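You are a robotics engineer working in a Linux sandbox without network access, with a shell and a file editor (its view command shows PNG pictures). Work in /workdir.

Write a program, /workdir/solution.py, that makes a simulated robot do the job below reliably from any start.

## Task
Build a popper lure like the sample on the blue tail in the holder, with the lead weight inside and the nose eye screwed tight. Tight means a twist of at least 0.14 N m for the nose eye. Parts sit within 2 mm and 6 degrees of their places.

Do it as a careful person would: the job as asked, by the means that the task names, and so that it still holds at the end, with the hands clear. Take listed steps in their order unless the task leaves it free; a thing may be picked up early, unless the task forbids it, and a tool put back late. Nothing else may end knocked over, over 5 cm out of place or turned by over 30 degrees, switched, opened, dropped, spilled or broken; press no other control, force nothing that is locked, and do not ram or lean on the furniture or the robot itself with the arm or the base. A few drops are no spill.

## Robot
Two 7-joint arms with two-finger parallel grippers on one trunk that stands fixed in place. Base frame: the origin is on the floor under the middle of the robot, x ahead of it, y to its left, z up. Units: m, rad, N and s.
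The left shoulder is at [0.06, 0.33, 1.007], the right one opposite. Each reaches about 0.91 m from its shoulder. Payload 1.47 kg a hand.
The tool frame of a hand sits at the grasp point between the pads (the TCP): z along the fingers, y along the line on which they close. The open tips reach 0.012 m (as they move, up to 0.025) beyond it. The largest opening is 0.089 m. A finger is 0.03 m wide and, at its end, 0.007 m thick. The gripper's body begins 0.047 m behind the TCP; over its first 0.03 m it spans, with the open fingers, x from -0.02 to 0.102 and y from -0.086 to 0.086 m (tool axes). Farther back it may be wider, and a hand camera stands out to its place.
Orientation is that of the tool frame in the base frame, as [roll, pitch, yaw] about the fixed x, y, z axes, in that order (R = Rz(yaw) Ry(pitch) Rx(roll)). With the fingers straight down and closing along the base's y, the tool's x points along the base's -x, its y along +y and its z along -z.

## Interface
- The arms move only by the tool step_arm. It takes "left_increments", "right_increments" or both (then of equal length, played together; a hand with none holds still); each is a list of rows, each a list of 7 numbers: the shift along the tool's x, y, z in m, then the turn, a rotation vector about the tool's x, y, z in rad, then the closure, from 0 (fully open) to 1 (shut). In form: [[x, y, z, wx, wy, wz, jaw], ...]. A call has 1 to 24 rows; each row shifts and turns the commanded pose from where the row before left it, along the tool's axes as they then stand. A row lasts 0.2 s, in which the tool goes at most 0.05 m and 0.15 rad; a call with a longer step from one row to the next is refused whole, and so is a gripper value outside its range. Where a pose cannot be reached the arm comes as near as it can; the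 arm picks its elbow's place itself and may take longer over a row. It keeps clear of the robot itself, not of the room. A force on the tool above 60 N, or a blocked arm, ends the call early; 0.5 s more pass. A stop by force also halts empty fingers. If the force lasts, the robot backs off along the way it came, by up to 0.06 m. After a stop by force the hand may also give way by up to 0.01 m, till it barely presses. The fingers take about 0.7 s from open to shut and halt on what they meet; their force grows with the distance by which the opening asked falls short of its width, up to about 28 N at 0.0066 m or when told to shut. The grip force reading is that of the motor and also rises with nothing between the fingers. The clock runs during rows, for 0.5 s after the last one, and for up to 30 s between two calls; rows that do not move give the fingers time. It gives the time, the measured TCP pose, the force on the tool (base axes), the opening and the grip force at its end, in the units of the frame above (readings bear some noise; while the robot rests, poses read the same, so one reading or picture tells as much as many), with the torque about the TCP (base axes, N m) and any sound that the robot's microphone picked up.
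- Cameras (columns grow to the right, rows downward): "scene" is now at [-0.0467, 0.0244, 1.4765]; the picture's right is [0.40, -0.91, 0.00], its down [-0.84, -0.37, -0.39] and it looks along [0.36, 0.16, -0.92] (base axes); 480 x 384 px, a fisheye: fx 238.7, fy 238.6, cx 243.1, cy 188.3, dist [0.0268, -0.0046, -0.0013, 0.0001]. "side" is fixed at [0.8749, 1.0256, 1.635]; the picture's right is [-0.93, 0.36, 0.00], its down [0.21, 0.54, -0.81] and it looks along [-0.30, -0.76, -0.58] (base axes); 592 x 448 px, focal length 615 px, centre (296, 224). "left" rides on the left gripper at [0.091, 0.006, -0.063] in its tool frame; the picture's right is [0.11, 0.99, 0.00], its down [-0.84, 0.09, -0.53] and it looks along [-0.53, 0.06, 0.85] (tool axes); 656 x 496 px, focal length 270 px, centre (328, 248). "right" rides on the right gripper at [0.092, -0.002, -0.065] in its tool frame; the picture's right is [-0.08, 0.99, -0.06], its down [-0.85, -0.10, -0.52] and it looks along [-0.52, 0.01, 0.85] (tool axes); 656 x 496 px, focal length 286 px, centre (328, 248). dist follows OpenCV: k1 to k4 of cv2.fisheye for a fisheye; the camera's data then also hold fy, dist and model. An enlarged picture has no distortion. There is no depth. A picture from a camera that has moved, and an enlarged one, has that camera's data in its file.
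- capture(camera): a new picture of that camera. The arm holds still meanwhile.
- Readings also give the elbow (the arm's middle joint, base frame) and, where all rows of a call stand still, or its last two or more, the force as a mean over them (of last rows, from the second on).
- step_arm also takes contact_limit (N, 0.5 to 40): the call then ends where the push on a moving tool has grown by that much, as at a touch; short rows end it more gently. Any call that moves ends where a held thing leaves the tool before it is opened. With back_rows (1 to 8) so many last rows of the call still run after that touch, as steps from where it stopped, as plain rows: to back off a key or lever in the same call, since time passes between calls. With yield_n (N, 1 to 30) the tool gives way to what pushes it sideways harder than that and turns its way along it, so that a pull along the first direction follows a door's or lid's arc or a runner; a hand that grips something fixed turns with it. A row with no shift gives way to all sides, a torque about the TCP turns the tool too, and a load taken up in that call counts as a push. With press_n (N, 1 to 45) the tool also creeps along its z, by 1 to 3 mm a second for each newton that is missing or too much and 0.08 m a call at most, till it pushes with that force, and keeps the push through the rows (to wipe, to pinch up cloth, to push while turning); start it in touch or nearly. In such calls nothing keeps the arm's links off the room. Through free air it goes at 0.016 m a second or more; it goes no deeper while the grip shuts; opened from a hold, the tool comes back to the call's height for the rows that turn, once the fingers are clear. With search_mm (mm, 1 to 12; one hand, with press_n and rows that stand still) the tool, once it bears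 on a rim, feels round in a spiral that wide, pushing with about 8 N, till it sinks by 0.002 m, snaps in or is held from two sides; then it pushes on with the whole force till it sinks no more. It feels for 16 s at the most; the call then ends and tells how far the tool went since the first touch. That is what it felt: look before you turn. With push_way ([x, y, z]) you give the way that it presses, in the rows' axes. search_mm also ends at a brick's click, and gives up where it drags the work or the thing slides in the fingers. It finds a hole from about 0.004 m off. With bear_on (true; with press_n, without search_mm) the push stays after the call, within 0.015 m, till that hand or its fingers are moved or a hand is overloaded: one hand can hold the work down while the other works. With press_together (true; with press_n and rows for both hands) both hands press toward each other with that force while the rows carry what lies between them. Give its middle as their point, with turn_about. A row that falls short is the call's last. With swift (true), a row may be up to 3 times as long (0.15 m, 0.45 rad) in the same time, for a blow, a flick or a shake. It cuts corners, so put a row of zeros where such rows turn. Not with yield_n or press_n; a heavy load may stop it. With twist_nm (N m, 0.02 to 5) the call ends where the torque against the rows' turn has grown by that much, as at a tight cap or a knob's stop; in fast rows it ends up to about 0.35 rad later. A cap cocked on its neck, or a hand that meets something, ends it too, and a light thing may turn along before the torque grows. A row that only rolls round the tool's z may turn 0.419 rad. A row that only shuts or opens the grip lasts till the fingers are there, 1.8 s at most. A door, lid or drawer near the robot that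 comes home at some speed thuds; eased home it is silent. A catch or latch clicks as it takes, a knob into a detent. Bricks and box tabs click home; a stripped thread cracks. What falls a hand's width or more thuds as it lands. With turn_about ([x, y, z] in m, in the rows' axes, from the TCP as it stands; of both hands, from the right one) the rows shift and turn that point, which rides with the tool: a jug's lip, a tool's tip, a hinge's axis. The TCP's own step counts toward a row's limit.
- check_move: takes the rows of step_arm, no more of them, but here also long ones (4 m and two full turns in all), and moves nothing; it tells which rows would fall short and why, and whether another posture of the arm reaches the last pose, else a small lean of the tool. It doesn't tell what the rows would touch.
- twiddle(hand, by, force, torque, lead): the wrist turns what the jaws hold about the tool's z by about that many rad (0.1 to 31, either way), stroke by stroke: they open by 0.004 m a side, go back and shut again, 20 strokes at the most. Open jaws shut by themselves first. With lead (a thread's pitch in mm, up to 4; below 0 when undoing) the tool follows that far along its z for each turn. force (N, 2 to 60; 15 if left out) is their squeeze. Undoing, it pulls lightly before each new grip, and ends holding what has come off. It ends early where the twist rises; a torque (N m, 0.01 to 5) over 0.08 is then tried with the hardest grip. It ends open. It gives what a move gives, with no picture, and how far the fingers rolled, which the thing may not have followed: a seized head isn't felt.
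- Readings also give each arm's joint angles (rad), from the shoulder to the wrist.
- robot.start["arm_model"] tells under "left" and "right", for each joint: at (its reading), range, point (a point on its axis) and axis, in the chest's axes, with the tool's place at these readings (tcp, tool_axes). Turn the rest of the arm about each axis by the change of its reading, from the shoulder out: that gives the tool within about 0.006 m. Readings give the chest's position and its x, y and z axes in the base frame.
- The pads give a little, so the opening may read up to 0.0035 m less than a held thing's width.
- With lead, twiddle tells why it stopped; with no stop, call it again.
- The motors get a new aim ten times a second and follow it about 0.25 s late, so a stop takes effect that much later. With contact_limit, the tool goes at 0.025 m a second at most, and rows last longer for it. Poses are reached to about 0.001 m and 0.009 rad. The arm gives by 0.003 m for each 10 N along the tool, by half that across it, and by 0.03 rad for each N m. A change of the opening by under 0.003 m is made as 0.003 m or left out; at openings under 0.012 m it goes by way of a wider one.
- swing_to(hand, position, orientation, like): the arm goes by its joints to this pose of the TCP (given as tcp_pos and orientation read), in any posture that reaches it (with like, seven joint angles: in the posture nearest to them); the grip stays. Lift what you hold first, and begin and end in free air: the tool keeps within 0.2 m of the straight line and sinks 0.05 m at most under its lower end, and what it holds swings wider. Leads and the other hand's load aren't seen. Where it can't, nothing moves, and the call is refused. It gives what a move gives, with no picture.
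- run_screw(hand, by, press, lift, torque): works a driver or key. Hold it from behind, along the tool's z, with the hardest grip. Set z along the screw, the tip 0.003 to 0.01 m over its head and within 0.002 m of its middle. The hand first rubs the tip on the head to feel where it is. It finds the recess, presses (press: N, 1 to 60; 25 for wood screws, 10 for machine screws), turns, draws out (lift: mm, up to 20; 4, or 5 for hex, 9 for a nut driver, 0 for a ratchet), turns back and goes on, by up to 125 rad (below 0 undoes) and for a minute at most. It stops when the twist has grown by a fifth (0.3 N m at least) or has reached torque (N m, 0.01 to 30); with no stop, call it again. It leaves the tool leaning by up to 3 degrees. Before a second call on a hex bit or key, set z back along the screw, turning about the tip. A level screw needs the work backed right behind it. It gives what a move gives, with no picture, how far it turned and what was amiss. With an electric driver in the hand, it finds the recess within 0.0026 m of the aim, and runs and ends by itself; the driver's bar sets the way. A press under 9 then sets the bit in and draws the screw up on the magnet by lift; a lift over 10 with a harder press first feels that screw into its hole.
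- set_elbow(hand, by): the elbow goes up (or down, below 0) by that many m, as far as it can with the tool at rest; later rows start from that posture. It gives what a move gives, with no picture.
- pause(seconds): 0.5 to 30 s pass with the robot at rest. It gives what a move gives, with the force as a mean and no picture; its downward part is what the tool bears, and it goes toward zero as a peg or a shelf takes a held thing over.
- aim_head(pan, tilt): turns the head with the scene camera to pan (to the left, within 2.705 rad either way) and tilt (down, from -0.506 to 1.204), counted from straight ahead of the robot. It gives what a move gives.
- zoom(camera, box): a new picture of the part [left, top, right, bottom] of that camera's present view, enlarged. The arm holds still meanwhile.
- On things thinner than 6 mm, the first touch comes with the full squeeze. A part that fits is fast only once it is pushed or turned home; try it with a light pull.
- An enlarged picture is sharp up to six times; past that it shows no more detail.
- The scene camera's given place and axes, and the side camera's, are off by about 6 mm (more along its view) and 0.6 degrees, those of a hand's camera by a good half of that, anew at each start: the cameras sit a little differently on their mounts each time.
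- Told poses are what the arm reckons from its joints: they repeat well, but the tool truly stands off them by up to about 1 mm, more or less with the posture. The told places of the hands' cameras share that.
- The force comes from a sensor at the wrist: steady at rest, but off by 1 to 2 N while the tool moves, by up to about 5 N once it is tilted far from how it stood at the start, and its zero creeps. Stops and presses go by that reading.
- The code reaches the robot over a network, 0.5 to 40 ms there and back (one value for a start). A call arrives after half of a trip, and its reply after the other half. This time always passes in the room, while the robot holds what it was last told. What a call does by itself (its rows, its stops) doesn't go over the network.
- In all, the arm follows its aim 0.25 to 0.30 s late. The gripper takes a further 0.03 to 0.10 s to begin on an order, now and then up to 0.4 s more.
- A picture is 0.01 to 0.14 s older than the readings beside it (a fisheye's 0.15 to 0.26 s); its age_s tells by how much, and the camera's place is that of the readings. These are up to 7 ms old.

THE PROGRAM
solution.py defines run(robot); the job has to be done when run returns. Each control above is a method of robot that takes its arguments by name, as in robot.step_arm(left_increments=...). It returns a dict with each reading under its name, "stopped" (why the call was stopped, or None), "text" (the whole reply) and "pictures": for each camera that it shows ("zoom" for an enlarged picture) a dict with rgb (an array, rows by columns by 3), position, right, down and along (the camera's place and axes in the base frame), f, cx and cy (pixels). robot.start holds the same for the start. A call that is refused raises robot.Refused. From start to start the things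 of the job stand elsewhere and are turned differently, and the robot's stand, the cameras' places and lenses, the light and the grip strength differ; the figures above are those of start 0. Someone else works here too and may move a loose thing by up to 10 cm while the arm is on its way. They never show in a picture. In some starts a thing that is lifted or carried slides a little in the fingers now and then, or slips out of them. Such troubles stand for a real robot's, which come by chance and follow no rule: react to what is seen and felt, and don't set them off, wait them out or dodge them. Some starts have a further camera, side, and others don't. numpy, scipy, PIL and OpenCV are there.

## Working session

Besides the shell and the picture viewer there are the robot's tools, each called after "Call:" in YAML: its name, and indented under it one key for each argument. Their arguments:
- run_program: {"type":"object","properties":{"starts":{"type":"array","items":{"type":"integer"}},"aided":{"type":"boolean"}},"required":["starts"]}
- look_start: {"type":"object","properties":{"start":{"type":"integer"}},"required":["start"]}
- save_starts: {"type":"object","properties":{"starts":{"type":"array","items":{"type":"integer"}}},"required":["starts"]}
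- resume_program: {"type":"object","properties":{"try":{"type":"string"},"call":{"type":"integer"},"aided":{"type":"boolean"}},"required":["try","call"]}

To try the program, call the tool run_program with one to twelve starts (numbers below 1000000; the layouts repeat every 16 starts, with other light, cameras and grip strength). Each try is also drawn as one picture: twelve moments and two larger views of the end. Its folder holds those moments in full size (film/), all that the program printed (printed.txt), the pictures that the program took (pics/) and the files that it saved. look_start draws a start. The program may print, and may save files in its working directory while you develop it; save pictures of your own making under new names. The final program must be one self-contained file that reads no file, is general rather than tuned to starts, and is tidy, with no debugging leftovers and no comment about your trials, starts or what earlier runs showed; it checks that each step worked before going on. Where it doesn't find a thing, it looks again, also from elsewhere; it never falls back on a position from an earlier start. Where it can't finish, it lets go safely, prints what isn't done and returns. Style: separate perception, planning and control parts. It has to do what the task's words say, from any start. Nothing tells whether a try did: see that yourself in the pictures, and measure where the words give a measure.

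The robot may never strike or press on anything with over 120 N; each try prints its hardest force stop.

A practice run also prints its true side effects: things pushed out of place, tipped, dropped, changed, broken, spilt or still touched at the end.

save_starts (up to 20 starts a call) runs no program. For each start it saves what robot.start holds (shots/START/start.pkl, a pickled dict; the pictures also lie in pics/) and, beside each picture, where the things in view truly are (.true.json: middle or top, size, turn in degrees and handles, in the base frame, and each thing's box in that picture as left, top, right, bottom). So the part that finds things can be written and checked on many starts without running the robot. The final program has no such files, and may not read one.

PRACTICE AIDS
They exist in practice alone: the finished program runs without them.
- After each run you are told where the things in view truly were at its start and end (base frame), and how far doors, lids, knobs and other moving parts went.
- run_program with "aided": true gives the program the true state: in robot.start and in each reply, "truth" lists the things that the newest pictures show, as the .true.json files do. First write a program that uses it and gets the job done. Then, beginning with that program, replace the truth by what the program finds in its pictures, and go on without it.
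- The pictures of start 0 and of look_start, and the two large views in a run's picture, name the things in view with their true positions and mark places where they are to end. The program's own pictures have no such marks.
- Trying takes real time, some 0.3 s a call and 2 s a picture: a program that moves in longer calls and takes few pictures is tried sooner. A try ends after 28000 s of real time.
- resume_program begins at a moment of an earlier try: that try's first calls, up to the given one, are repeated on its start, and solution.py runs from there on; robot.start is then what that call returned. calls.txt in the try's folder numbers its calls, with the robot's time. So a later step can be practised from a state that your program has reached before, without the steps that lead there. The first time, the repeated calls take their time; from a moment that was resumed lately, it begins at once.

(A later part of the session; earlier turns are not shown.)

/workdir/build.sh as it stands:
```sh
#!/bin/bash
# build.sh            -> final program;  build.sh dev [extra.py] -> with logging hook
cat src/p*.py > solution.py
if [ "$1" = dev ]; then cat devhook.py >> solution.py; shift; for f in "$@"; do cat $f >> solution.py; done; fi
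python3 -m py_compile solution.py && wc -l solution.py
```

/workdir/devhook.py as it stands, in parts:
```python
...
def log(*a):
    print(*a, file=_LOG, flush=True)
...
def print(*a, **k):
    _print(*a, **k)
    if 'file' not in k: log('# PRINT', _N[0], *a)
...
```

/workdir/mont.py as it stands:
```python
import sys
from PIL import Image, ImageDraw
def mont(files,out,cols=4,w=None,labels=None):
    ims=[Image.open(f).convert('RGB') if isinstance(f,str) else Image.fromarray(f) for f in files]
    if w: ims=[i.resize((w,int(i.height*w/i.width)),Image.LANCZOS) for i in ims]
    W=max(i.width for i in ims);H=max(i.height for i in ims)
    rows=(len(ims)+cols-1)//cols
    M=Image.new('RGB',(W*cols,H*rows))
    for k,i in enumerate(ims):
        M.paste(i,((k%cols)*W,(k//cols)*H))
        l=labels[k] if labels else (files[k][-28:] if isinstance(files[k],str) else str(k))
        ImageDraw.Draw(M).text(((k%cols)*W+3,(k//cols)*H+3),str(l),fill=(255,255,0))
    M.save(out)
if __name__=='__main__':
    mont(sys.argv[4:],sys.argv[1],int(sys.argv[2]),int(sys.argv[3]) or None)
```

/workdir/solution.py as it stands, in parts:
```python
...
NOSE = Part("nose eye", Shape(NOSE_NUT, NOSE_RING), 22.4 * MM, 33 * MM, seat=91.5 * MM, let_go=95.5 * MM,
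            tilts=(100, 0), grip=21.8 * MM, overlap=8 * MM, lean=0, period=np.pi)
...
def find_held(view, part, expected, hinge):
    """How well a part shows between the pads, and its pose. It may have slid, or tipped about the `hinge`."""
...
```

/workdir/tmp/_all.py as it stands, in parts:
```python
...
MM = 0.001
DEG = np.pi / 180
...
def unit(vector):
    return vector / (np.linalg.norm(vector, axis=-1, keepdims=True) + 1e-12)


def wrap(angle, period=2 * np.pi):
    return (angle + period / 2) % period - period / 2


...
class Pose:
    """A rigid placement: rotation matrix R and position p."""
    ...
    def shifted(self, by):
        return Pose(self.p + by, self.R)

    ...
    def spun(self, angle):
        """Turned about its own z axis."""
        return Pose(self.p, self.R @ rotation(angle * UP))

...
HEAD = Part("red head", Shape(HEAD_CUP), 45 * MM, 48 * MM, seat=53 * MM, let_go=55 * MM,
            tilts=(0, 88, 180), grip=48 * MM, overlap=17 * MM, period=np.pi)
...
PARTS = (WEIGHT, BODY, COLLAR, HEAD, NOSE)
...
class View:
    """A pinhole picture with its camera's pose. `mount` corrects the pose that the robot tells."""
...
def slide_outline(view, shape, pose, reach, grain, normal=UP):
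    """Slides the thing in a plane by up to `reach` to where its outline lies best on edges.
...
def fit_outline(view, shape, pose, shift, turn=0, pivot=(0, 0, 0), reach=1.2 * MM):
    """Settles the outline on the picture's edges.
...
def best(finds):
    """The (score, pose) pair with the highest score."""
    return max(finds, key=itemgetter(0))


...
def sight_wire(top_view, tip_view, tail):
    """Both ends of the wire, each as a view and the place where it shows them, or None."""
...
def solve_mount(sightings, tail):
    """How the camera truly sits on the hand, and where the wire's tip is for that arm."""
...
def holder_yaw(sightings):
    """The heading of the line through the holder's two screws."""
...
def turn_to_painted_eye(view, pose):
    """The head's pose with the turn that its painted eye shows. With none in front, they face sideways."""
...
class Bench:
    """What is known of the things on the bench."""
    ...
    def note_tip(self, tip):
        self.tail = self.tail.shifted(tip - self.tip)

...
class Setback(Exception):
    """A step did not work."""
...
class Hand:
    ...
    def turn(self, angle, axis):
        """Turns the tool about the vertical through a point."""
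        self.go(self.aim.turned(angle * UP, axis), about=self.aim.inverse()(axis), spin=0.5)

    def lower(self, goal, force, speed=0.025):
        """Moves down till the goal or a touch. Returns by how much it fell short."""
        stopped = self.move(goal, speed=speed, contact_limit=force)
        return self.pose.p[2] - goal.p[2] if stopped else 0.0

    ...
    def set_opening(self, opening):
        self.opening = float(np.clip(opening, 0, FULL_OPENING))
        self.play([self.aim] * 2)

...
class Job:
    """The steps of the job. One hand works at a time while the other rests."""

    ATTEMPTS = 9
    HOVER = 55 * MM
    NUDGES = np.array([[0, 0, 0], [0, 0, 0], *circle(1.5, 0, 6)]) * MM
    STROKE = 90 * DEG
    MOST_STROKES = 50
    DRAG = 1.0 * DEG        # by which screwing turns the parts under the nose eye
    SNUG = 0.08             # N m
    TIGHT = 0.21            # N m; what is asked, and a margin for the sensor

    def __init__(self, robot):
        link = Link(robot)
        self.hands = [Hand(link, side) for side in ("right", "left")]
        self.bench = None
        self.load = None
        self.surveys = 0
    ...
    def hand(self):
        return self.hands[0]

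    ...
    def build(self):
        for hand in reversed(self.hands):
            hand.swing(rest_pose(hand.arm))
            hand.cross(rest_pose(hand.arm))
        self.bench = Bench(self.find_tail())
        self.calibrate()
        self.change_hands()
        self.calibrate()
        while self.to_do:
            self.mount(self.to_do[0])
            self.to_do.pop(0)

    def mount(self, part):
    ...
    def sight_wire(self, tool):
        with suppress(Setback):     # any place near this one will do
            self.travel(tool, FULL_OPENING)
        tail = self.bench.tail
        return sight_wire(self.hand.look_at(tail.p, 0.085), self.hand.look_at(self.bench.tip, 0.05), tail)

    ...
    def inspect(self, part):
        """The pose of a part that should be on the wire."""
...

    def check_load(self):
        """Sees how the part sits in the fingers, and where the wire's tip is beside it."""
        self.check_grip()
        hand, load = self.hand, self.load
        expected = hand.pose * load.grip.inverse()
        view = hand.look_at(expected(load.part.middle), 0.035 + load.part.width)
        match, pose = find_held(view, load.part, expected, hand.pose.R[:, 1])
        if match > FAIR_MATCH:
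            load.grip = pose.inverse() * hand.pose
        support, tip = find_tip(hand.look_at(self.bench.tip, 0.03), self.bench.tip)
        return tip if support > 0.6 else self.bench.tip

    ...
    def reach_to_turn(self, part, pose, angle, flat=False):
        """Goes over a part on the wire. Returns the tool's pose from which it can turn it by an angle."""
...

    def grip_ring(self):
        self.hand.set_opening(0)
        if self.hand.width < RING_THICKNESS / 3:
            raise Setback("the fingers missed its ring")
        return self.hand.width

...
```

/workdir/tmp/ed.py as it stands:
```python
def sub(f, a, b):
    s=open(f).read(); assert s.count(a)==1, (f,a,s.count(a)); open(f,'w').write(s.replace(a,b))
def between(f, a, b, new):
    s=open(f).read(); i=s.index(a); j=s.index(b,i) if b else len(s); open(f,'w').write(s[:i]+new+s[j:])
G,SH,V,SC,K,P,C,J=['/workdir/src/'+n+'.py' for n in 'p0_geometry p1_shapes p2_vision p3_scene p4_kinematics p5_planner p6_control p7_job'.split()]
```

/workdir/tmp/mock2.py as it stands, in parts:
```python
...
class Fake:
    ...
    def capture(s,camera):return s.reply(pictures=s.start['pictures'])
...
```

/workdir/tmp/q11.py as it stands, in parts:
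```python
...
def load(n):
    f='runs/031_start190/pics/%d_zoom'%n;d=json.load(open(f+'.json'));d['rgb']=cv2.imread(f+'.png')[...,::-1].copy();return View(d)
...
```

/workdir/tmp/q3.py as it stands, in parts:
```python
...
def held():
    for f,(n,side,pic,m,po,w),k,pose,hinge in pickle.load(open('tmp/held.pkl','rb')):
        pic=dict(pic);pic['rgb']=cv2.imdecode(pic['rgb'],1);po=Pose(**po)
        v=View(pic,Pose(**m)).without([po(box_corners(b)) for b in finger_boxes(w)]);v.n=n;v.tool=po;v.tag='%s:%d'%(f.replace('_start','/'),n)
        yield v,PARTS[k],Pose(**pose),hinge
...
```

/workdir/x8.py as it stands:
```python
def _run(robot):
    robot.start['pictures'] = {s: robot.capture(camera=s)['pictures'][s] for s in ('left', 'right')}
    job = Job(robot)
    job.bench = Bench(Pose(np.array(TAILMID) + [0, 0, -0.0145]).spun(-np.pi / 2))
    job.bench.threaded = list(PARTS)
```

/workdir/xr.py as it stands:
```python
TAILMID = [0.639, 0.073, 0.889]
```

```bash
cd /workdir && export PYTHONPATH=$PYTHONPATH:.:tmp OMP_NUM_THREADS=1; cat > tmp/q12.py <<'E'
from q3 import *
R={r[0]:r for r in pickle.load(open('tmp/heldres.pkl','rb'))};d=[]
for v,part,e,h in held():
    if part is NOSE:
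        m,p=find_held(v,part,e,h);b=max(R[v.tag][4],key=lambda f:f[0]);d.append((np.linalg.norm(p.p-b[1]['p'])*1e3,m))
d=np.array(d);print(len(d),'mm from best known: max %.2f'%d[:,0].max(),'least match %.2f'%d[:,1].min())
E
timeout 400 python3 tmp/q12.py; ./build.sh && python3 tmp/lint.py | head -2 | cut -c1-100; cp solution.py tmp/final_v2.py; grep -A19 "^def find_held" solution.py
```

```text
51 mm from best known: max 1.57 least match 0.52
1644 solution.py
longest 119 trailing 0
['print(f"Setback with the {part.name}: {setback}.")', 'print(f"Stopped: {trouble}.")', 'print("Not 
def find_held(view, part, expected, hinge):
    """How well a part shows between the pads, and its pose. It may have slid, or tipped about the `hinge`."""
    pivot = part.grip * UP
    sight = unit(expected(pivot) - view.camera.p)
    _, nearby = slide_outline(view, part.shape, expected, 2 * MM, 0.2 * MM, sight)
    unmoved = best(settle(view, part.shape, pose, 2 * MM, 0.03, pivot) for pose in (expected, nearby))
    turns = [angle * DEG * hinge for angle in range(-30, 31, 5)]
    if part is NOSE:    # its ring can also roll between the pads
        turns += [angle * DEG * np.cross(hinge, expected.axis) for angle in range(-22, 23, 4)]
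    tipped = [expected.turned(turn, expected(pivot)) for turn in turns]
    moved = ranked(slide_outline(view, part.shape, pose.shifted(depth * sight), 10 * MM, 0.5 * MM, sight)
                   for pose in tipped for depth in np.arange(-6, 11, 2) * MM)
    match, pose = best(settle(view, part.shape, pose, 2 * MM, 0.05, pivot) for pose in moved[:8])
    return best([unmoved, (0.9 * match, pose)])


def find_tip(view, tip):
    """How well the wire's tip shows near its expected place, and where."""
    _, pose = slide_outline(view, WIRE_END, Pose(tip), 2.5 * MM, 0.08 * MM)
    support, pose = fit_outline(view, WIRE_END, pose, MM * LEVEL, reach=0.3 * MM)
```

Call:
run_program:
  starts: [190,201,202,203,204,205,206,207,208,209,210,211]

```text
start 190: the program ran to its end; ended at 751 s after 460 calls; force stops 0; side effects: none; picture: runs/033_start190/film.png
truly, at the start (base frame, m): lead weight middle [0.577, 0.06, 0.809], turned -135.0 degrees; white lure body middle [0.508, 0.065, 0.821], turned 50.0 degrees; silver hook collar middle [0.601, -0.043, 0.803], turned 126.0 degrees; red lure head middle [0.603, 0.159, 0.823], turned 43.0 degrees; nose eye middle [0.542, 0.244, 0.804], turned 51.0 degrees; blue lure tail middle [0.631, 0.057, 0.887], turned -93.0 degrees
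truly, at the end (base frame, m): lead weight middle [0.631, 0.056, 0.871], turned -107.0 degrees; white lure body middle [0.63, 0.057, 0.894], turned 153.0 degrees; silver hook collar middle [0.63, 0.052, 0.921], turned -95.0 degrees; red lure head middle [0.63, 0.057, 0.949], turned 84.0 degrees; nose eye middle [0.631, 0.057, 0.98], turned -21.0 degrees
truly, parts that move: tackle drawer slides from 0 (shut) to 320 (open) mm: 25.3 at the start, 25.3 to 25.3 on the way, 25.3 at the end; tool drawer slides from 0 (shut) to 320 (open) mm: 35.6 at the start, 35.6 to 35.6 on the way, 35.6 at the end
Setback with the hook collar: it slipped out of the fingers.
The lure is built and its nose eye is tight.

start 201: the program ran to its end; ended at 679 s after 416 calls; force stops 0; side effects: none; picture: runs/033_start201/film.png
truly, at the start (base frame, m): lead weight middle [0.71, 0.237, 0.8], turned 3.0 degrees; white lure body middle [0.619, 0.034, 0.813], turned -94.0 degrees; silver hook collar middle [0.705, 0.049, 0.794], turned 169.0 degrees; red lure head middle [0.642, 0.26, 0.814], turned -88.0 degrees; nose eye middle [0.651, 0.337, 0.795], turned 111.0 degrees
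truly, at the end (base frame, m): lead weight middle [0.713, 0.135, 0.862], turned 53.0 degrees; white lure body middle [0.713, 0.135, 0.886], turned -92.0 degrees; silver hook collar middle [0.714, 0.13, 0.912], turned -87.0 degrees; red lure head middle [0.713, 0.135, 0.94], turned -88.0 degrees; nose eye middle [0.714, 0.135, 0.972], turned 117.0 degrees
truly, parts that move: tackle drawer slides from 0 (shut) to 320 (open) mm: 0 at the start, 0 to 0 on the way, 0 at the end; tool drawer slides from 0 (shut) to 320 (open) mm: 40 at the start, 40 to 40 on the way, 40 at the end
The lure is built and its nose eye is tight.

start 202: the program ran to its end; ended at 880 s after 547 calls; force stops 0; side effects: none; picture: runs/033_start202/film.png
truly, at the start (base frame, m): lead weight middle [0.68, -0.24, 0.81], turned -138.0 degrees; white lure body middle [0.617, 0.159, 0.823], turned 127.0 degrees; silver hook collar middle [0.603, -0.037, 0.804], turned -75.0 degrees; red lure head middle [0.712, 0.066, 0.824], turned 10.0 degrees; nose eye middle [0.642, -0.131, 0.805], turned 153.0 degrees
truly, at the end (base frame, m): lead weight middle [0.707, -0.106, 0.872], turned -127.0 degrees; white lure body middle [0.707, -0.106, 0.896], turned 96.0 degrees; silver hook collar middle [0.707, -0.11, 0.922], turned -95.0 degrees; red lure head middle [0.708, -0.106, 0.95], turned 79.0 degrees; nose eye middle [0.707, -0.106, 0.981], turned 57.0 degrees
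truly, parts that move: tackle drawer slides from 0 (shut) to 320 (open) mm: 0 at the start, 0 to 0 on the way, 0 at the end; tool drawer slides from 0 (shut) to 320 (open) mm: 0 at the start, 0 to 0 on the way, 0 at the end
Setback with the white body: it is no longer where it was.
Setback with the nose eye: it slipped out of the fingers.
The lure is built and its nose eye is tight.

start 203: the program ran to its end; ended at 812 s after 494 calls; force stops 0; side effects: none; picture: runs/033_start203/film.png
truly, at the start (base frame, m): lead weight middle [0.706, 0.138, 0.803], turned 154.0 degrees; white lure body middle [0.683, -0.061, 0.815], turned -57.0 degrees; silver hook collar middle [0.698, 0.202, 0.797], turned 151.0 degrees; red lure head middle [0.6, -0.05, 0.817], turned 135.0 degrees; nose eye middle [0.641, 0.09, 0.797], turned 67.0 degrees; blue lure tail middle [0.71, 0.045, 0.881], turned -93.0 degrees
truly, at the end (base frame, m): lead weight middle [0.711, 0.045, 0.865], turned 164.0 degrees; white lure body middle [0.711, 0.045, 0.888], turned 57.0 degrees; silver hook collar middle [0.71, 0.041, 0.915], turned -95.0 degrees; red lure head middle [0.71, 0.046, 0.942], turned -96.0 degrees; nose eye middle [0.71, 0.045, 0.974], turned 51.0 degrees
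truly, parts that move: tackle drawer slides from 0 (shut) to 320 (open) mm: 0 at the start, 0 to 0 on the way, 0 at the end; degreaser bottle trigger turns from 0 (shut) to 20 (open) degrees: -0 at the start, -0 to -0 on the way, -0 at the end
Setback with the red head: it slipped out of the fingers.
The lure is built and its nose eye is tight.

start 204: the program ran to its end; ended at 725 s after 444 calls; force stops 0; side effects: none; picture: runs/033_start204/film.png
truly, at the start (base frame, m): lead weight middle [0.724, -0.093, 0.814], turned -70.0 degrees; white lure body middle [0.593, 0.181, 0.827], turned 93.0 degrees; silver hook collar middle [0.654, 0.281, 0.808], turned 172.0 degrees; red lure head middle [0.607, 0.125, 0.828], turned 87.0 degrees; nose eye middle [0.613, -0.028, 0.809], turned 25.0 degrees; blue lure tail middle [0.666, 0.033, 0.893], turned -88.0 degrees
truly, at the end (base frame, m): lead weight middle [0.666, 0.033, 0.876], turned -55.0 degrees; white lure body middle [0.666, 0.033, 0.9], turned 123.0 degrees; silver hook collar middle [0.666, 0.028, 0.926], turned -89.0 degrees; red lure head middle [0.666, 0.034, 0.954], turned 92.0 degrees; nose eye middle [0.666, 0.033, 0.986], turned -1.0 degrees
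truly, parts that move: tackle drawer slides from 0 (shut) to 320 (open) mm: 59.6 at the start, 59.6 to 59.6 on the way, 59.6 at the end; drive head switch turns from 0 (shut) to 48 (open) degrees: -0 at the start, -0 to -0 on the way, -0 at the end; tool drawer slides from 0 (shut) to 320 (open) mm: 0 at the start, 0 to 0 on the way, 0 at the end
The lure is built and its nose eye is tight.

start 205: the program ran to its end; ended at 790 s after 466 calls; force stops 0; side effects: none; picture: runs/033_start205/film.png
truly, at the start (base frame, m): lead weight middle [0.687, -0.042, 0.814], turned -144.0 degrees; white lure body middle [0.626, -0.002, 0.827], turned 104.0 degrees; silver hook collar middle [0.717, 0.19, 0.808], turned -22.0 degrees; red lure head middle [0.649, 0.121, 0.828], turned -30.0 degrees; nose eye middle [0.689, -0.116, 0.809], turned -3.0 degrees
truly, at the end (base frame, m): lead weight middle [0.732, 0.02, 0.876], turned -169.0 degrees; white lure body middle [0.732, 0.02, 0.9], turned -26.0 degrees; silver hook collar middle [0.732, 0.015, 0.926], turned -97.0 degrees; red lure head middle [0.733, 0.02, 0.954], turned -96.0 degrees; nose eye middle [0.733, 0.02, 0.985], turned 51.0 degrees
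truly, parts that move: tackle drawer slides from 0 (shut) to 320 (open) mm: 30.7 at the start, 30.7 to 30.7 on the way, 30.7 at the end
Setback with the white body: the fingers did not get hold of it.
The lure is built and its nose eye is tight.

start 206: the program ran to its end; ended at 710 s after 432 calls; force stops 0; side effects: none; picture: runs/033_start206/film.png
truly, at the start (base frame, m): lead weight middle [0.577, 0.06, 0.809], turned -135.0 degrees; white lure body middle [0.508, 0.065, 0.821], turned 50.0 degrees; silver hook collar middle [0.601, -0.043, 0.803], turned 126.0 degrees; red lure head middle [0.603, 0.159, 0.823], turned 43.0 degrees; nose eye middle [0.542, 0.244, 0.804], turned 51.0 degrees; blue lure tail middle [0.631, 0.057, 0.887], turned -93.0 degrees
truly, at the end (base frame, m): lead weight middle [0.631, 0.056, 0.871], turned -107.0 degrees; white lure body middle [0.631, 0.056, 0.894], turned 74.0 degrees; silver hook collar middle [0.63, 0.052, 0.921], turned -94.0 degrees; red lure head middle [0.631, 0.057, 0.949], turned 86.0 degrees; nose eye middle [0.631, 0.056, 0.98], turned -16.0 degrees
truly, parts that move: tackle drawer slides from 0 (shut) to 320 (open) mm: 25.3 at the start, 25.3 to 25.3 on the way, 25.3 at the end; degreaser bottle trigger turns from 0 (shut) to 20 (open) degrees: -0 at the start, -0 to -0 on the way, -0 at the end; tool drawer slides from 0 (shut) to 320 (open) mm: 35.6 at the start, 35.6 to 35.6 on the way, 35.6 at the end
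The lure is built and its nose eye is tight.

start 207: the program ran to its end; ended at 731 s after 444 calls; force stops 0; side effects: none; picture: runs/033_start207/film.png
truly, at the start (base frame, m): lead weight middle [0.57, 0.191, 0.809], turned 31.0 degrees; white lure body middle [0.689, 0.153, 0.822], turned -166.0 degrees; silver hook collar middle [0.653, 0.032, 0.803], turned 125.0 degrees; red lure head middle [0.731, 0.278, 0.823], turned 141.0 degrees; nose eye middle [0.626, 0.142, 0.804], turned 156.0 degrees
truly, at the end (base frame, m): lead weight middle [0.688, 0.092, 0.871], turned 20.0 degrees; white lure body middle [0.688, 0.092, 0.895], turned -134.0 degrees; silver hook collar middle [0.689, 0.087, 0.921], turned -87.0 degrees; red lure head middle [0.688, 0.092, 0.949], turned 92.0 degrees; nose eye middle [0.689, 0.091, 0.981], turned 65.0 degrees
truly, parts that move: tackle drawer slides from 0 (shut) to 320 (open) mm: 0 at the start, 0 to 0 on the way, 0 at the end; tool drawer slides from 0 (shut) to 320 (open) mm: 0 at the start, 0 to 0 on the way, 0 at the end
The lure is built and its nose eye is tight.

start 208: the program ran to its end; ended at 696 s after 456 calls; force stops 0; side effects: none; picture: runs/033_start208/film.png
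truly, at the start (base frame, m): lead weight middle [0.562, 0.246, 0.812], turned -33.0 degrees; white lure body middle [0.62, 0.04, 0.825], turned 171.0 degrees; silver hook collar middle [0.639, 0.351, 0.806], turned 175.0 degrees; red lure head middle [0.732, 0.314, 0.826], turned -65.0 degrees; nose eye middle [0.632, 0.176, 0.807], turned 55.0 degrees; blue lure tail middle [0.684, 0.125, 0.89], turned -89.0 degrees
truly, at the end (base frame, m): lead weight middle [0.684, 0.125, 0.874], turned -35.0 degrees; white lure body middle [0.684, 0.125, 0.898], turned 170.0 degrees; silver hook collar middle [0.684, 0.12, 0.924], turned -90.0 degrees; red lure head middle [0.684, 0.125, 0.952], turned -89.0 degrees; nose eye middle [0.684, 0.125, 0.983], turned -16.0 degrees
truly, parts that move: tackle drawer slides from 0 (shut) to 320 (open) mm: 45.3 at the start, 45.3 to 45.3 on the way, 45.3 at the end; tool drawer slides from 0 (shut) to 320 (open) mm: 0 at the start, 0 to 0 on the way, 0 at the end
The lure is built and its nose eye is tight.

start 209: the program ran to its end; ended at 945 s after 632 calls; force stops 0; side effects: none; picture: runs/033_start209/film.png
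truly, at the start (base frame, m): lead weight middle [0.703, 0.148, 0.803], turned -109.0 degrees; white lure body middle [0.637, 0.184, 0.816], turned -162.0 degrees; silver hook collar middle [0.621, 0.088, 0.797], turned -102.0 degrees; red lure head middle [0.59, -0.01, 0.817], turned -119.0 degrees; nose eye middle [0.571, -0.084, 0.798], turned 79.0 degrees
truly, at the end (base frame, m): lead weight middle [0.696, 0.041, 0.865], turned -152.0 degrees; white lure body middle [0.696, 0.041, 0.889], turned 160.0 degrees; silver hook collar middle [0.696, 0.036, 0.915], turned -90.0 degrees; red lure head middle [0.696, 0.041, 0.943], turned -89.0 degrees; nose eye middle [0.697, 0.042, 0.975], turned 31.0 degrees
truly, parts that move: tackle drawer slides from 0 (shut) to 320 (open) mm: 0 at the start, 0 to 0 on the way, 0 at the end; tool drawer slides from 0 (shut) to 320 (open) mm: 61.2 at the start, 61.2 to 61.2 on the way, 61.2 at the end
Setback with the lead weight: the fingers did not get hold of it.
The lure is built and its nose eye is tight.

start 210: the program ran to its end; ended at 777 s after 488 calls; force stops 0; side effects: none; picture: runs/033_start210/film.png
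truly, at the start (base frame, m): lead weight middle [0.713, 0.147, 0.811], turned 79.0 degrees; white lure body middle [0.581, -0.16, 0.824], turned 137.0 degrees; silver hook collar middle [0.672, 0.086, 0.805], turned -172.0 degrees; red lure head middle [0.655, -0.154, 0.825], turned -21.0 degrees; nose eye middle [0.575, 0.045, 0.806], turned -31.0 degrees; blue lure tail middle [0.686, -0.022, 0.889], turned -88.0 degrees
truly, at the end (base frame, m): lead weight middle [0.686, -0.022, 0.873], turned 68.0 degrees; white lure body middle [0.686, -0.022, 0.897], turned 121.0 degrees; silver hook collar middle [0.687, -0.026, 0.923], turned -91.0 degrees; red lure head middle [0.687, -0.021, 0.951], turned -91.0 degrees; nose eye middle [0.686, -0.022, 0.983], turned -8.0 degrees
truly, parts that move: tackle drawer slides from 0 (shut) to 320 (open) mm: 0 at the start, 0 to 0 on the way, 0 at the end
Setback with the white body: it is no longer where it was.
The lure is built and its nose eye is tight.

start 211: the program ran to its end; ended at 802 s after 516 calls; force stops 0; side effects: none; picture: runs/033_start211/film.png
truly, at the start (base frame, m): lead weight middle [0.511, 0.235, 0.811], turned 0.0 degrees; white lure body middle [0.536, 0.082, 0.824], turned -58.0 degrees; silver hook collar middle [0.612, 0.156, 0.805], turned 178.0 degrees; red lure head middle [0.593, 0.268, 0.825], turned -13.0 degrees; nose eye middle [0.544, -0.077, 0.806], turned 40.0 degrees; blue lure tail middle [0.639, 0.073, 0.889], turned -87.0 degrees
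truly, at the end (base frame, m): lead weight middle [0.639, 0.073, 0.873], turned -15.0 degrees; white lure body middle [0.64, 0.073, 0.897], turned -106.0 degrees; silver hook collar middle [0.639, 0.068, 0.923], turned -90.0 degrees; red lure head middle [0.639, 0.073, 0.951], turned -90.0 degrees; nose eye middle [0.639, 0.073, 0.983], turned 35.0 degrees
truly, parts that move: tackle drawer slides from 0 (shut) to 320 (open) mm: 39.8 at the start, 39.8 to 39.8 on the way, 39.8 at the end; tool drawer slides from 0 (shut) to 320 (open) mm: 0 at the start, 0 to 0 on the way, 0 at the end
Setback with the white body: the fingers did not get hold of it.
Setback with the nose eye: it slipped out of the fingers.
The lure is built and its nose eye is tight.
```

```bash
cd /workdir && cmp solution.py tmp/final_v2.py; echo "TAILMID = [0.707, -0.106, 0.888]" > xr.py; ./build.sh dev xr.py x8.py; ls runs/033_start202/pics | grep png | tr -d '_zoom.png' | tr '\n' ' ' | cut -c150-; echo; ls runs/033_start209/pics | grep png | tr -d '_zoom.png' | tr '\n' ' ' | cut -c130-
```

```text
1737 solution.py
05 106 107 108 109 110 111 113 114 115 116 117 119 120 121 122 124 125 132 140 141 153 161 168riht 169 170 171 172 173 174 175 176 184 192 193 205 213 221 222 235 252 273 279 287 288 299 317 334 341 358 369left 370 371 372 373 374 378 391 398 399 410 559 582 598 

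ft 092 093 095 096 097 098 099 100 101 107 118left 119 120 121 122 123 124 125 126 127 134 142 143 156 163 171 172 185 193 200 201 213 232 238 245 246 258 276 284 292 293 304 360 385 567 594 637 664 685 
```

Call:
resume_program:
  try: "033_start202"
  call: 547

```text
start 202: the program ran to its end; ended at 890 s after 8 calls; force stops 0; side effects: none; picture: runs/034_start202/film.png
truly, at the start (base frame, m): lead weight middle [0.68, -0.24, 0.81], turned -138.0 degrees; white lure body middle [0.617, 0.159, 0.823], turned 127.0 degrees; silver hook collar middle [0.603, -0.037, 0.804], turned -75.0 degrees; red lure head middle [0.712, 0.066, 0.824], turned 10.0 degrees; nose eye middle [0.642, -0.131, 0.805], turned 153.0 degrees
truly, at the end (base frame, m): lead weight middle [0.707, -0.106, 0.872], turned -127.0 degrees; white lure body middle [0.707, -0.106, 0.896], turned 96.0 degrees; silver hook collar middle [0.707, -0.11, 0.922], turned -95.0 degrees; red lure head middle [0.708, -0.106, 0.95], turned 79.0 degrees; nose eye middle [0.707, -0.106, 0.981], turned 57.0 degrees; blue lure tail middle [0.707, -0.106, 0.888], turned -96.0 degrees; lure sample middle [0.798, -0.075, 0.825], turned -82.0 degrees; tackle drawer middle [0.756, 0.013, 0.681], slid to 0.0 (shut 0.0, open 0.32); measuring jug middle [0.954, -0.199, 0.873], turned 87.0 degrees; blue tub lid middle [0.945, 0.015, 0.857], turned -93.0 degrees; white rinse tub middle [0.945, 0.015, 0.83], turned -93.0 degrees; nail brush middle [0.938, 0.16, 0.817], turned 9.0 degrees
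truly, parts that move: tackle drawer slides from 0 (shut) to 320 (open) mm: 0 at the start, 0 to 0 on the way, 0 at the end; tool drawer slides from 0 (shut) to 320 (open) mm: 0 at the start, 0 to 0 on the way, 0 at the end; drive head switch turns from 0 (shut) to 48 (open) degrees: -0 at the start, -0 to -0 on the way, -0 at the end; counter zero key slides from 0 (shut) to 2 (open) mm: -0 at the start, -0 to -0 on the way, -0 at the end
```

```bash
cd /workdir && cp tmp/final_v2.py solution.py; P=runs/033_start202/pics; Q=runs/033_start209/pics; python3 mont.py tmp/m.png 6 250 $P/317_zoom.png $P/334_zoom.png $P/410_zoom.png $P/559_zoom.png $P/582_zoom.png $P/598_zoom.png $Q/304_zoom.png $Q/360_zoom.png $Q/567_zoom.png $Q/594_zoom.png $Q/637_zoom.png $Q/685_zoom.png
```

```text
(no output)
```

View /workdir/tmp/m.png

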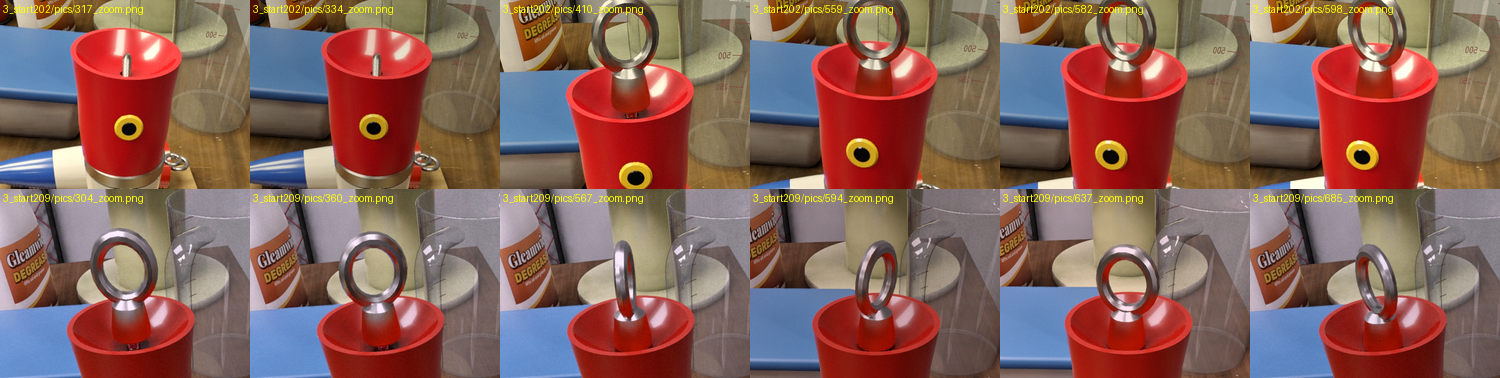

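```bash
cd /workdir && export PYTHONPATH=$PYTHONPATH:.:tmp OMP_NUM_THREADS=1; cat > tmp/q13.py <<'E'
from dv import *
import json
def load(r,n):
    f='runs/%s/pics/%d_zoom'%(r,n);d=json.load(open(f+'.json'));d['rgb']=cv2.imread(f+'.png')[...,::-1].copy();return View(d)
def yaw(v,p):
    s=unit(p.p-v.camera.p)
    _,q=best(slide_outline(v,HEAD.shape,p.shifted(d*MM*s),10*MM,.4*MM,s) for d in range(-8,9,2))
    _,q=fit_outline(v,HEAD.shape,q,3*MM)
    return wrap(turn_to_painted_eye(v,q).yaw+np.pi/2,np.pi)/DEG-90
for n in (317,334,410,559,582,598): print(n,'%.1f'%yaw(load('033_start202',n),Pose([.7075,-.106,.926])),end=' | ')
E
timeout 200 python3 tmp/q13.py; echo; for s in 177 178 179 180 181 182 183 184 185 186 187 188; do L=runs/028_start$s/log.txt; echo -n "$s "; for p in "hook collar" "red head"; do grep "find_threaded.*$p" $L | tail -1 | grep -o 'yaw[-0-9.]*' | tr '\n' ' '; done; grep STROKE $L | tail -3 | awk '{printf "%s ", $5}'; echo; done
```

```text
317 -85.9 | 334 -92.0 | 410 -91.9 | 559 -101.1 | 582 -102.2 | 598 -102.1 | 
177 yaw-89.3 yaw-89.7 yaw-89.3 yaw91.9 0.046 0.120 0.250 
178 yaw-87.0 yaw-86.1 yaw-87.0 yaw94.1 0.162 0.199 0.342 
179 yaw-88.6 yaw-87.4 yaw-88.6 yaw94.1 0.053 0.192 0.262 
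180 yaw-93.8 yaw-93.7 yaw-93.8 yaw85.8 0.049 0.141 0.242 
181 yaw-84.0 yaw-83.0 yaw-84.0 yaw96.9 -0.021 0.099 0.221 
182 yaw-85.4 yaw-84.7 yaw-85.4 yaw97.2 0.030 0.130 0.230 
183 yaw-88.9 yaw-87.5 yaw-88.9 yaw91.6 0.120 0.182 0.259 
184 yaw-88.6 yaw-87.8 yaw-88.6 yaw93.1 0.101 0.200 0.292 
185 yaw-85.9 yaw-85.5 yaw-85.9 yaw94.1 0.041 0.191 0.263 
186 yaw-94.0 yaw-93.1 yaw-94.0 yaw89.0 0.151 0.171 0.250 
187 yaw-93.5 yaw-92.0 yaw-93.5 yaw86.9 0.030 0.152 0.210 
188 yaw-88.4 yaw-86.7 yaw-88.4 yaw91.8 0.100 0.191 0.278 
```

```bash
cd /workdir && export PYTHONPATH=$PYTHONPATH:.:tmp OMP_NUM_THREADS=1; cp -r src tmp/src_v2; cat > tmp/e35.py <<'E'
from ed import *
sub(J,'''        while self.to_do:
            self.mount(self.to_do[0])
            self.to_do.pop(0)
''','''        for retries in (2, 1, 0):
            while self.to_do:
                self.mount(self.to_do[0])
                self.to_do.pop(0)
            if self.head_is_in_line():
                return
            self.to_do = [HEAD, NOSE]
            if retries:
                print("Screwing has turned the head: loosening the nose eye to set it again.")
                self.loosen()
        raise Setback("the head does not stay in line")
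''')
sub(J,'''    SNUG = 0.08 ''','''    PLAY = 2.0 * DEG        # by which it turns the tail in the holder
    SNUG = 0.08 ''')
sub(J,'''    def check_load(self):''','''    def head_is_in_line(self):
        """Whether the head still faces as the tail does, with the nose eye tight."""
        return abs(wrap(self.inspect(HEAD).yaw - self.bench.tail.yaw + self.PLAY, HEAD.period)) < 4.5 * DEG

    def check_load(self):''')
sub(J,'''    def grip_ring(self):''','''    def loosen(self):
        """Turns the nose eye back by half a turn, which frees the head."""
        for _ in range(2):
            start = self.reach_to_turn(NOSE, self.inspect(NOSE), self.STROKE, flat=True)
            self.hand.lower(start, force=4)
            self.grip_ring()
            self.hand.turn(self.STROKE, self.bench.tip)
            self.hand.set_opening(NOSE.opening)

    def grip_ring(self):''')
E
python3 tmp/e35.py
cat > mkres2.py <<'E'
"""mkres2.py RUNFOLDER x y z(tail middle) -> xr.py from the pictures of an unlogged try"""
from dv import *
import json
r=sys.argv[1];tail=Pose(np.array(sys.argv[2:5],float)-[0,0,.0145]).spun(-np.pi/2)
def load(n):
    f='%s/pics/%03d_zoom'%(r,n);d=json.load(open(f+'.json'));d['rgb']=cv2.imread(f+'.png')[...,::-1].copy();return View(d)
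N=sorted(int(f.split('/')[-1][:3]) for f in glob.glob(r+'/pics/*_zoom.png'))
pairs=[n for n in N if n+1 in N and n-1 not in N and n+2 not in N and n>11][:10];out=[]
for ns in (pairs[:5],pairs[5:]):
    S=[s for s in (sight_wire(load(n),load(n+1),tail) for n in ns) if s]
    m,tip=solve_mount(S,tail);yaw=tail.yaw+wrap(holder_yaw(S)-tail.yaw,np.pi);out.append((m.p.tolist(),m.R.tolist(),tip.tolist()));print(ns,len(S),m.p*1e3,tip*1e3,yaw/DEG)
open('xr.py','w').write(f'''
def resumed(robot):
    robot.start['pictures'] = {{s: robot.capture(camera=s)['pictures'][s] for s in ('left', 'right')}}
    job = Job(robot)
    for h, (p, R, t) in zip(job.hands, {out}):
        h.mount = Pose(p, R); h.wire_tip = np.array(t); h.opening = h.width
    job.bench = Bench(Pose().spun({yaw})); job.bench.note_tip(job.hand.wire_tip)
    job.bench.threaded = list(PARTS)
    return job
''')
E
cat > x9.py <<'E'
def _run(robot):
    job = resumed(robot)
    print('in line', job.head_is_in_line())
    job.loosen(); job.mount(HEAD); job.mount(NOSE)
    print('in line', job.head_is_in_line())
E
timeout 300 python3 mkres2.py runs/033_start202 0.707 -0.106 0.888 && ./build.sh dev xr.py x9.py
```

```text
[15, 22, 30, 37, 44] 4 [ 2.5   1.54 -4.19] [ 707.18 -105.75  972.34] -94.20412017530714
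[51, 64, 72, 79, 88] 5 [-0.28  2.07  1.95] [ 707.35 -105.88  973.47] -93.77729619274132
1767 solution.py
```

```bash
cd /workdir && export PYTHONPATH=$PYTHONPATH:.:tmp OMP_NUM_THREADS=1; sed -i 's/and n>11\]\[:10\]/and 11<n<102]/; s/(pairs\[:5\],pairs\[5:\])/(pairs[:5],pairs[-5:])/' mkres2.py; timeout 300 python3 mkres2.py runs/033_start202 0.707 -0.106 0.888 && ./build.sh dev xr.py x9.py
```

```text
[15, 22, 30, 37, 44] 4 [ 2.5   1.54 -4.19] [ 707.18 -105.75  972.34] -94.20412017530714
[64, 72, 79, 88, 95] 5 [-0.19  2.1   2.02] [ 707.38 -105.92  973.46] -93.857061604265
1767 solution.py
```

Call:
resume_program:
  try: "033_start202"
  call: 547

```text
start 202: the program ran to its end; ended at 1061 s after 122 calls; force stops 0; side effects: none; picture: runs/035_start202/film.png
truly, at the start (base frame, m): lead weight middle [0.68, -0.24, 0.81], turned -138.0 degrees; white lure body middle [0.617, 0.159, 0.823], turned 127.0 degrees; silver hook collar middle [0.603, -0.037, 0.804], turned -75.0 degrees; red lure head middle [0.712, 0.066, 0.824], turned 10.0 degrees; nose eye middle [0.642, -0.131, 0.805], turned 153.0 degrees
truly, at the end (base frame, m): white lure body middle [0.707, -0.106, 0.896], turned 96.0 degrees; silver hook collar middle [0.707, -0.11, 0.922], turned -95.0 degrees; red lure head middle [0.707, -0.106, 0.95], turned 83.0 degrees; nose eye middle [0.707, -0.106, 0.981], turned 51.0 degrees; blue lure tail middle [0.707, -0.105, 0.888], turned -95.0 degrees; lure sample middle [0.798, -0.075, 0.825], turned -82.0 degrees; tackle drawer middle [0.756, 0.013, 0.681], slid to 0.0 (shut 0.0, open 0.32); blue tub lid middle [0.945, 0.015, 0.857], turned -93.0 degrees; measuring jug middle [0.954, -0.199, 0.873], turned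 87.0 degrees; white rinse tub middle [0.945, 0.015, 0.83], turned -93.0 degrees; nail brush middle [0.938, 0.16, 0.817], turned 9.0 degrees
truly, parts that move: tackle drawer slides from 0 (shut) to 320 (open) mm: 0 at the start, 0 to 0 on the way, 0 at the end
in line False
in line True
```

```bash
cd /workdir && L=runs/035_start202/log.txt; grep -E "find_threaded|STROKE|PRINT" $L | sed -E 's/P\(\[[^]]*\] yaw[-0-9.]* tilt0.0\) => //; s/find_threaded v[0-9]* //' | cut -c1-90; python3 - <<'E'
import re,numpy as np
F=[np.linalg.norm(eval(m)) for m in re.findall(r' F (\[[^\]]*\]) T',open('/workdir/runs/035_start202/log.txt').read())];print('max force %.1f'%max(F))
E
./build.sh && python3 tmp/lint.py | head -1; cp solution.py tmp/final_v3.py; OMP_NUM_THREADS=1 timeout 300 python3 mock.py 4 13 | tail -4; cmp solution.py tmp/final_v3.py
```

```text
# 5 red head [0.684, P([ 708.2 -106.   925.4] yaw78.7 tilt0.0)] 0.2s
# PRINT 5 in line False
# 11 nose eye [0.647, P([ 707.7 -106.   964.2] yaw56.7 tilt0.1)] 0.3s
# 27 nose eye [0.668, P([ 707.8 -105.7  964. ] yaw81.0 tilt0.2)] 0.3s
# 42 red head [0.699, P([ 708.  -106.   925.5] yaw83.1 tilt0.0)] 0.2s
# 59 red head [0.705, P([ 707.8 -105.7  925.4] yaw86.9 tilt0.0)] 0.2s
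# 64 nose eye [0.706, P([ 707.1 -105.7  964.5] yaw-8.8 tilt0.2)] 0.3s
# 74 STROKE => 0.042 0.0s
# 80 STROKE => 0.170 0.0s
# 87 nose eye [0.640, P([ 707.8 -105.5  963.9] yaw74.9 tilt0.2)] 0.3s
# 103 STROKE => 0.271 0.0s
# 109 nose eye [0.667, P([ 707.7 -105.6  963.8] yaw51.2 tilt0.2)] 0.3s
# 114 red head [0.687, P([ 708.1 -105.7  925.3] yaw82.7 tilt0.0)] 0.2s
# PRINT 114 in line True
max force 2.1
1666 solution.py
longest 119 trailing 0
The lure is built and its nose eye is tight.
4 392 calls 644 s; cpu 7 (-0.464, 179) (0.064, 367, 'left') [1.0, 0.0]
The lure is built and its nose eye is tight.
13 432 calls 716 s; cpu 10 (-0.44, 40) (0.126, 63, 'left') [1.0, 1.0]
```

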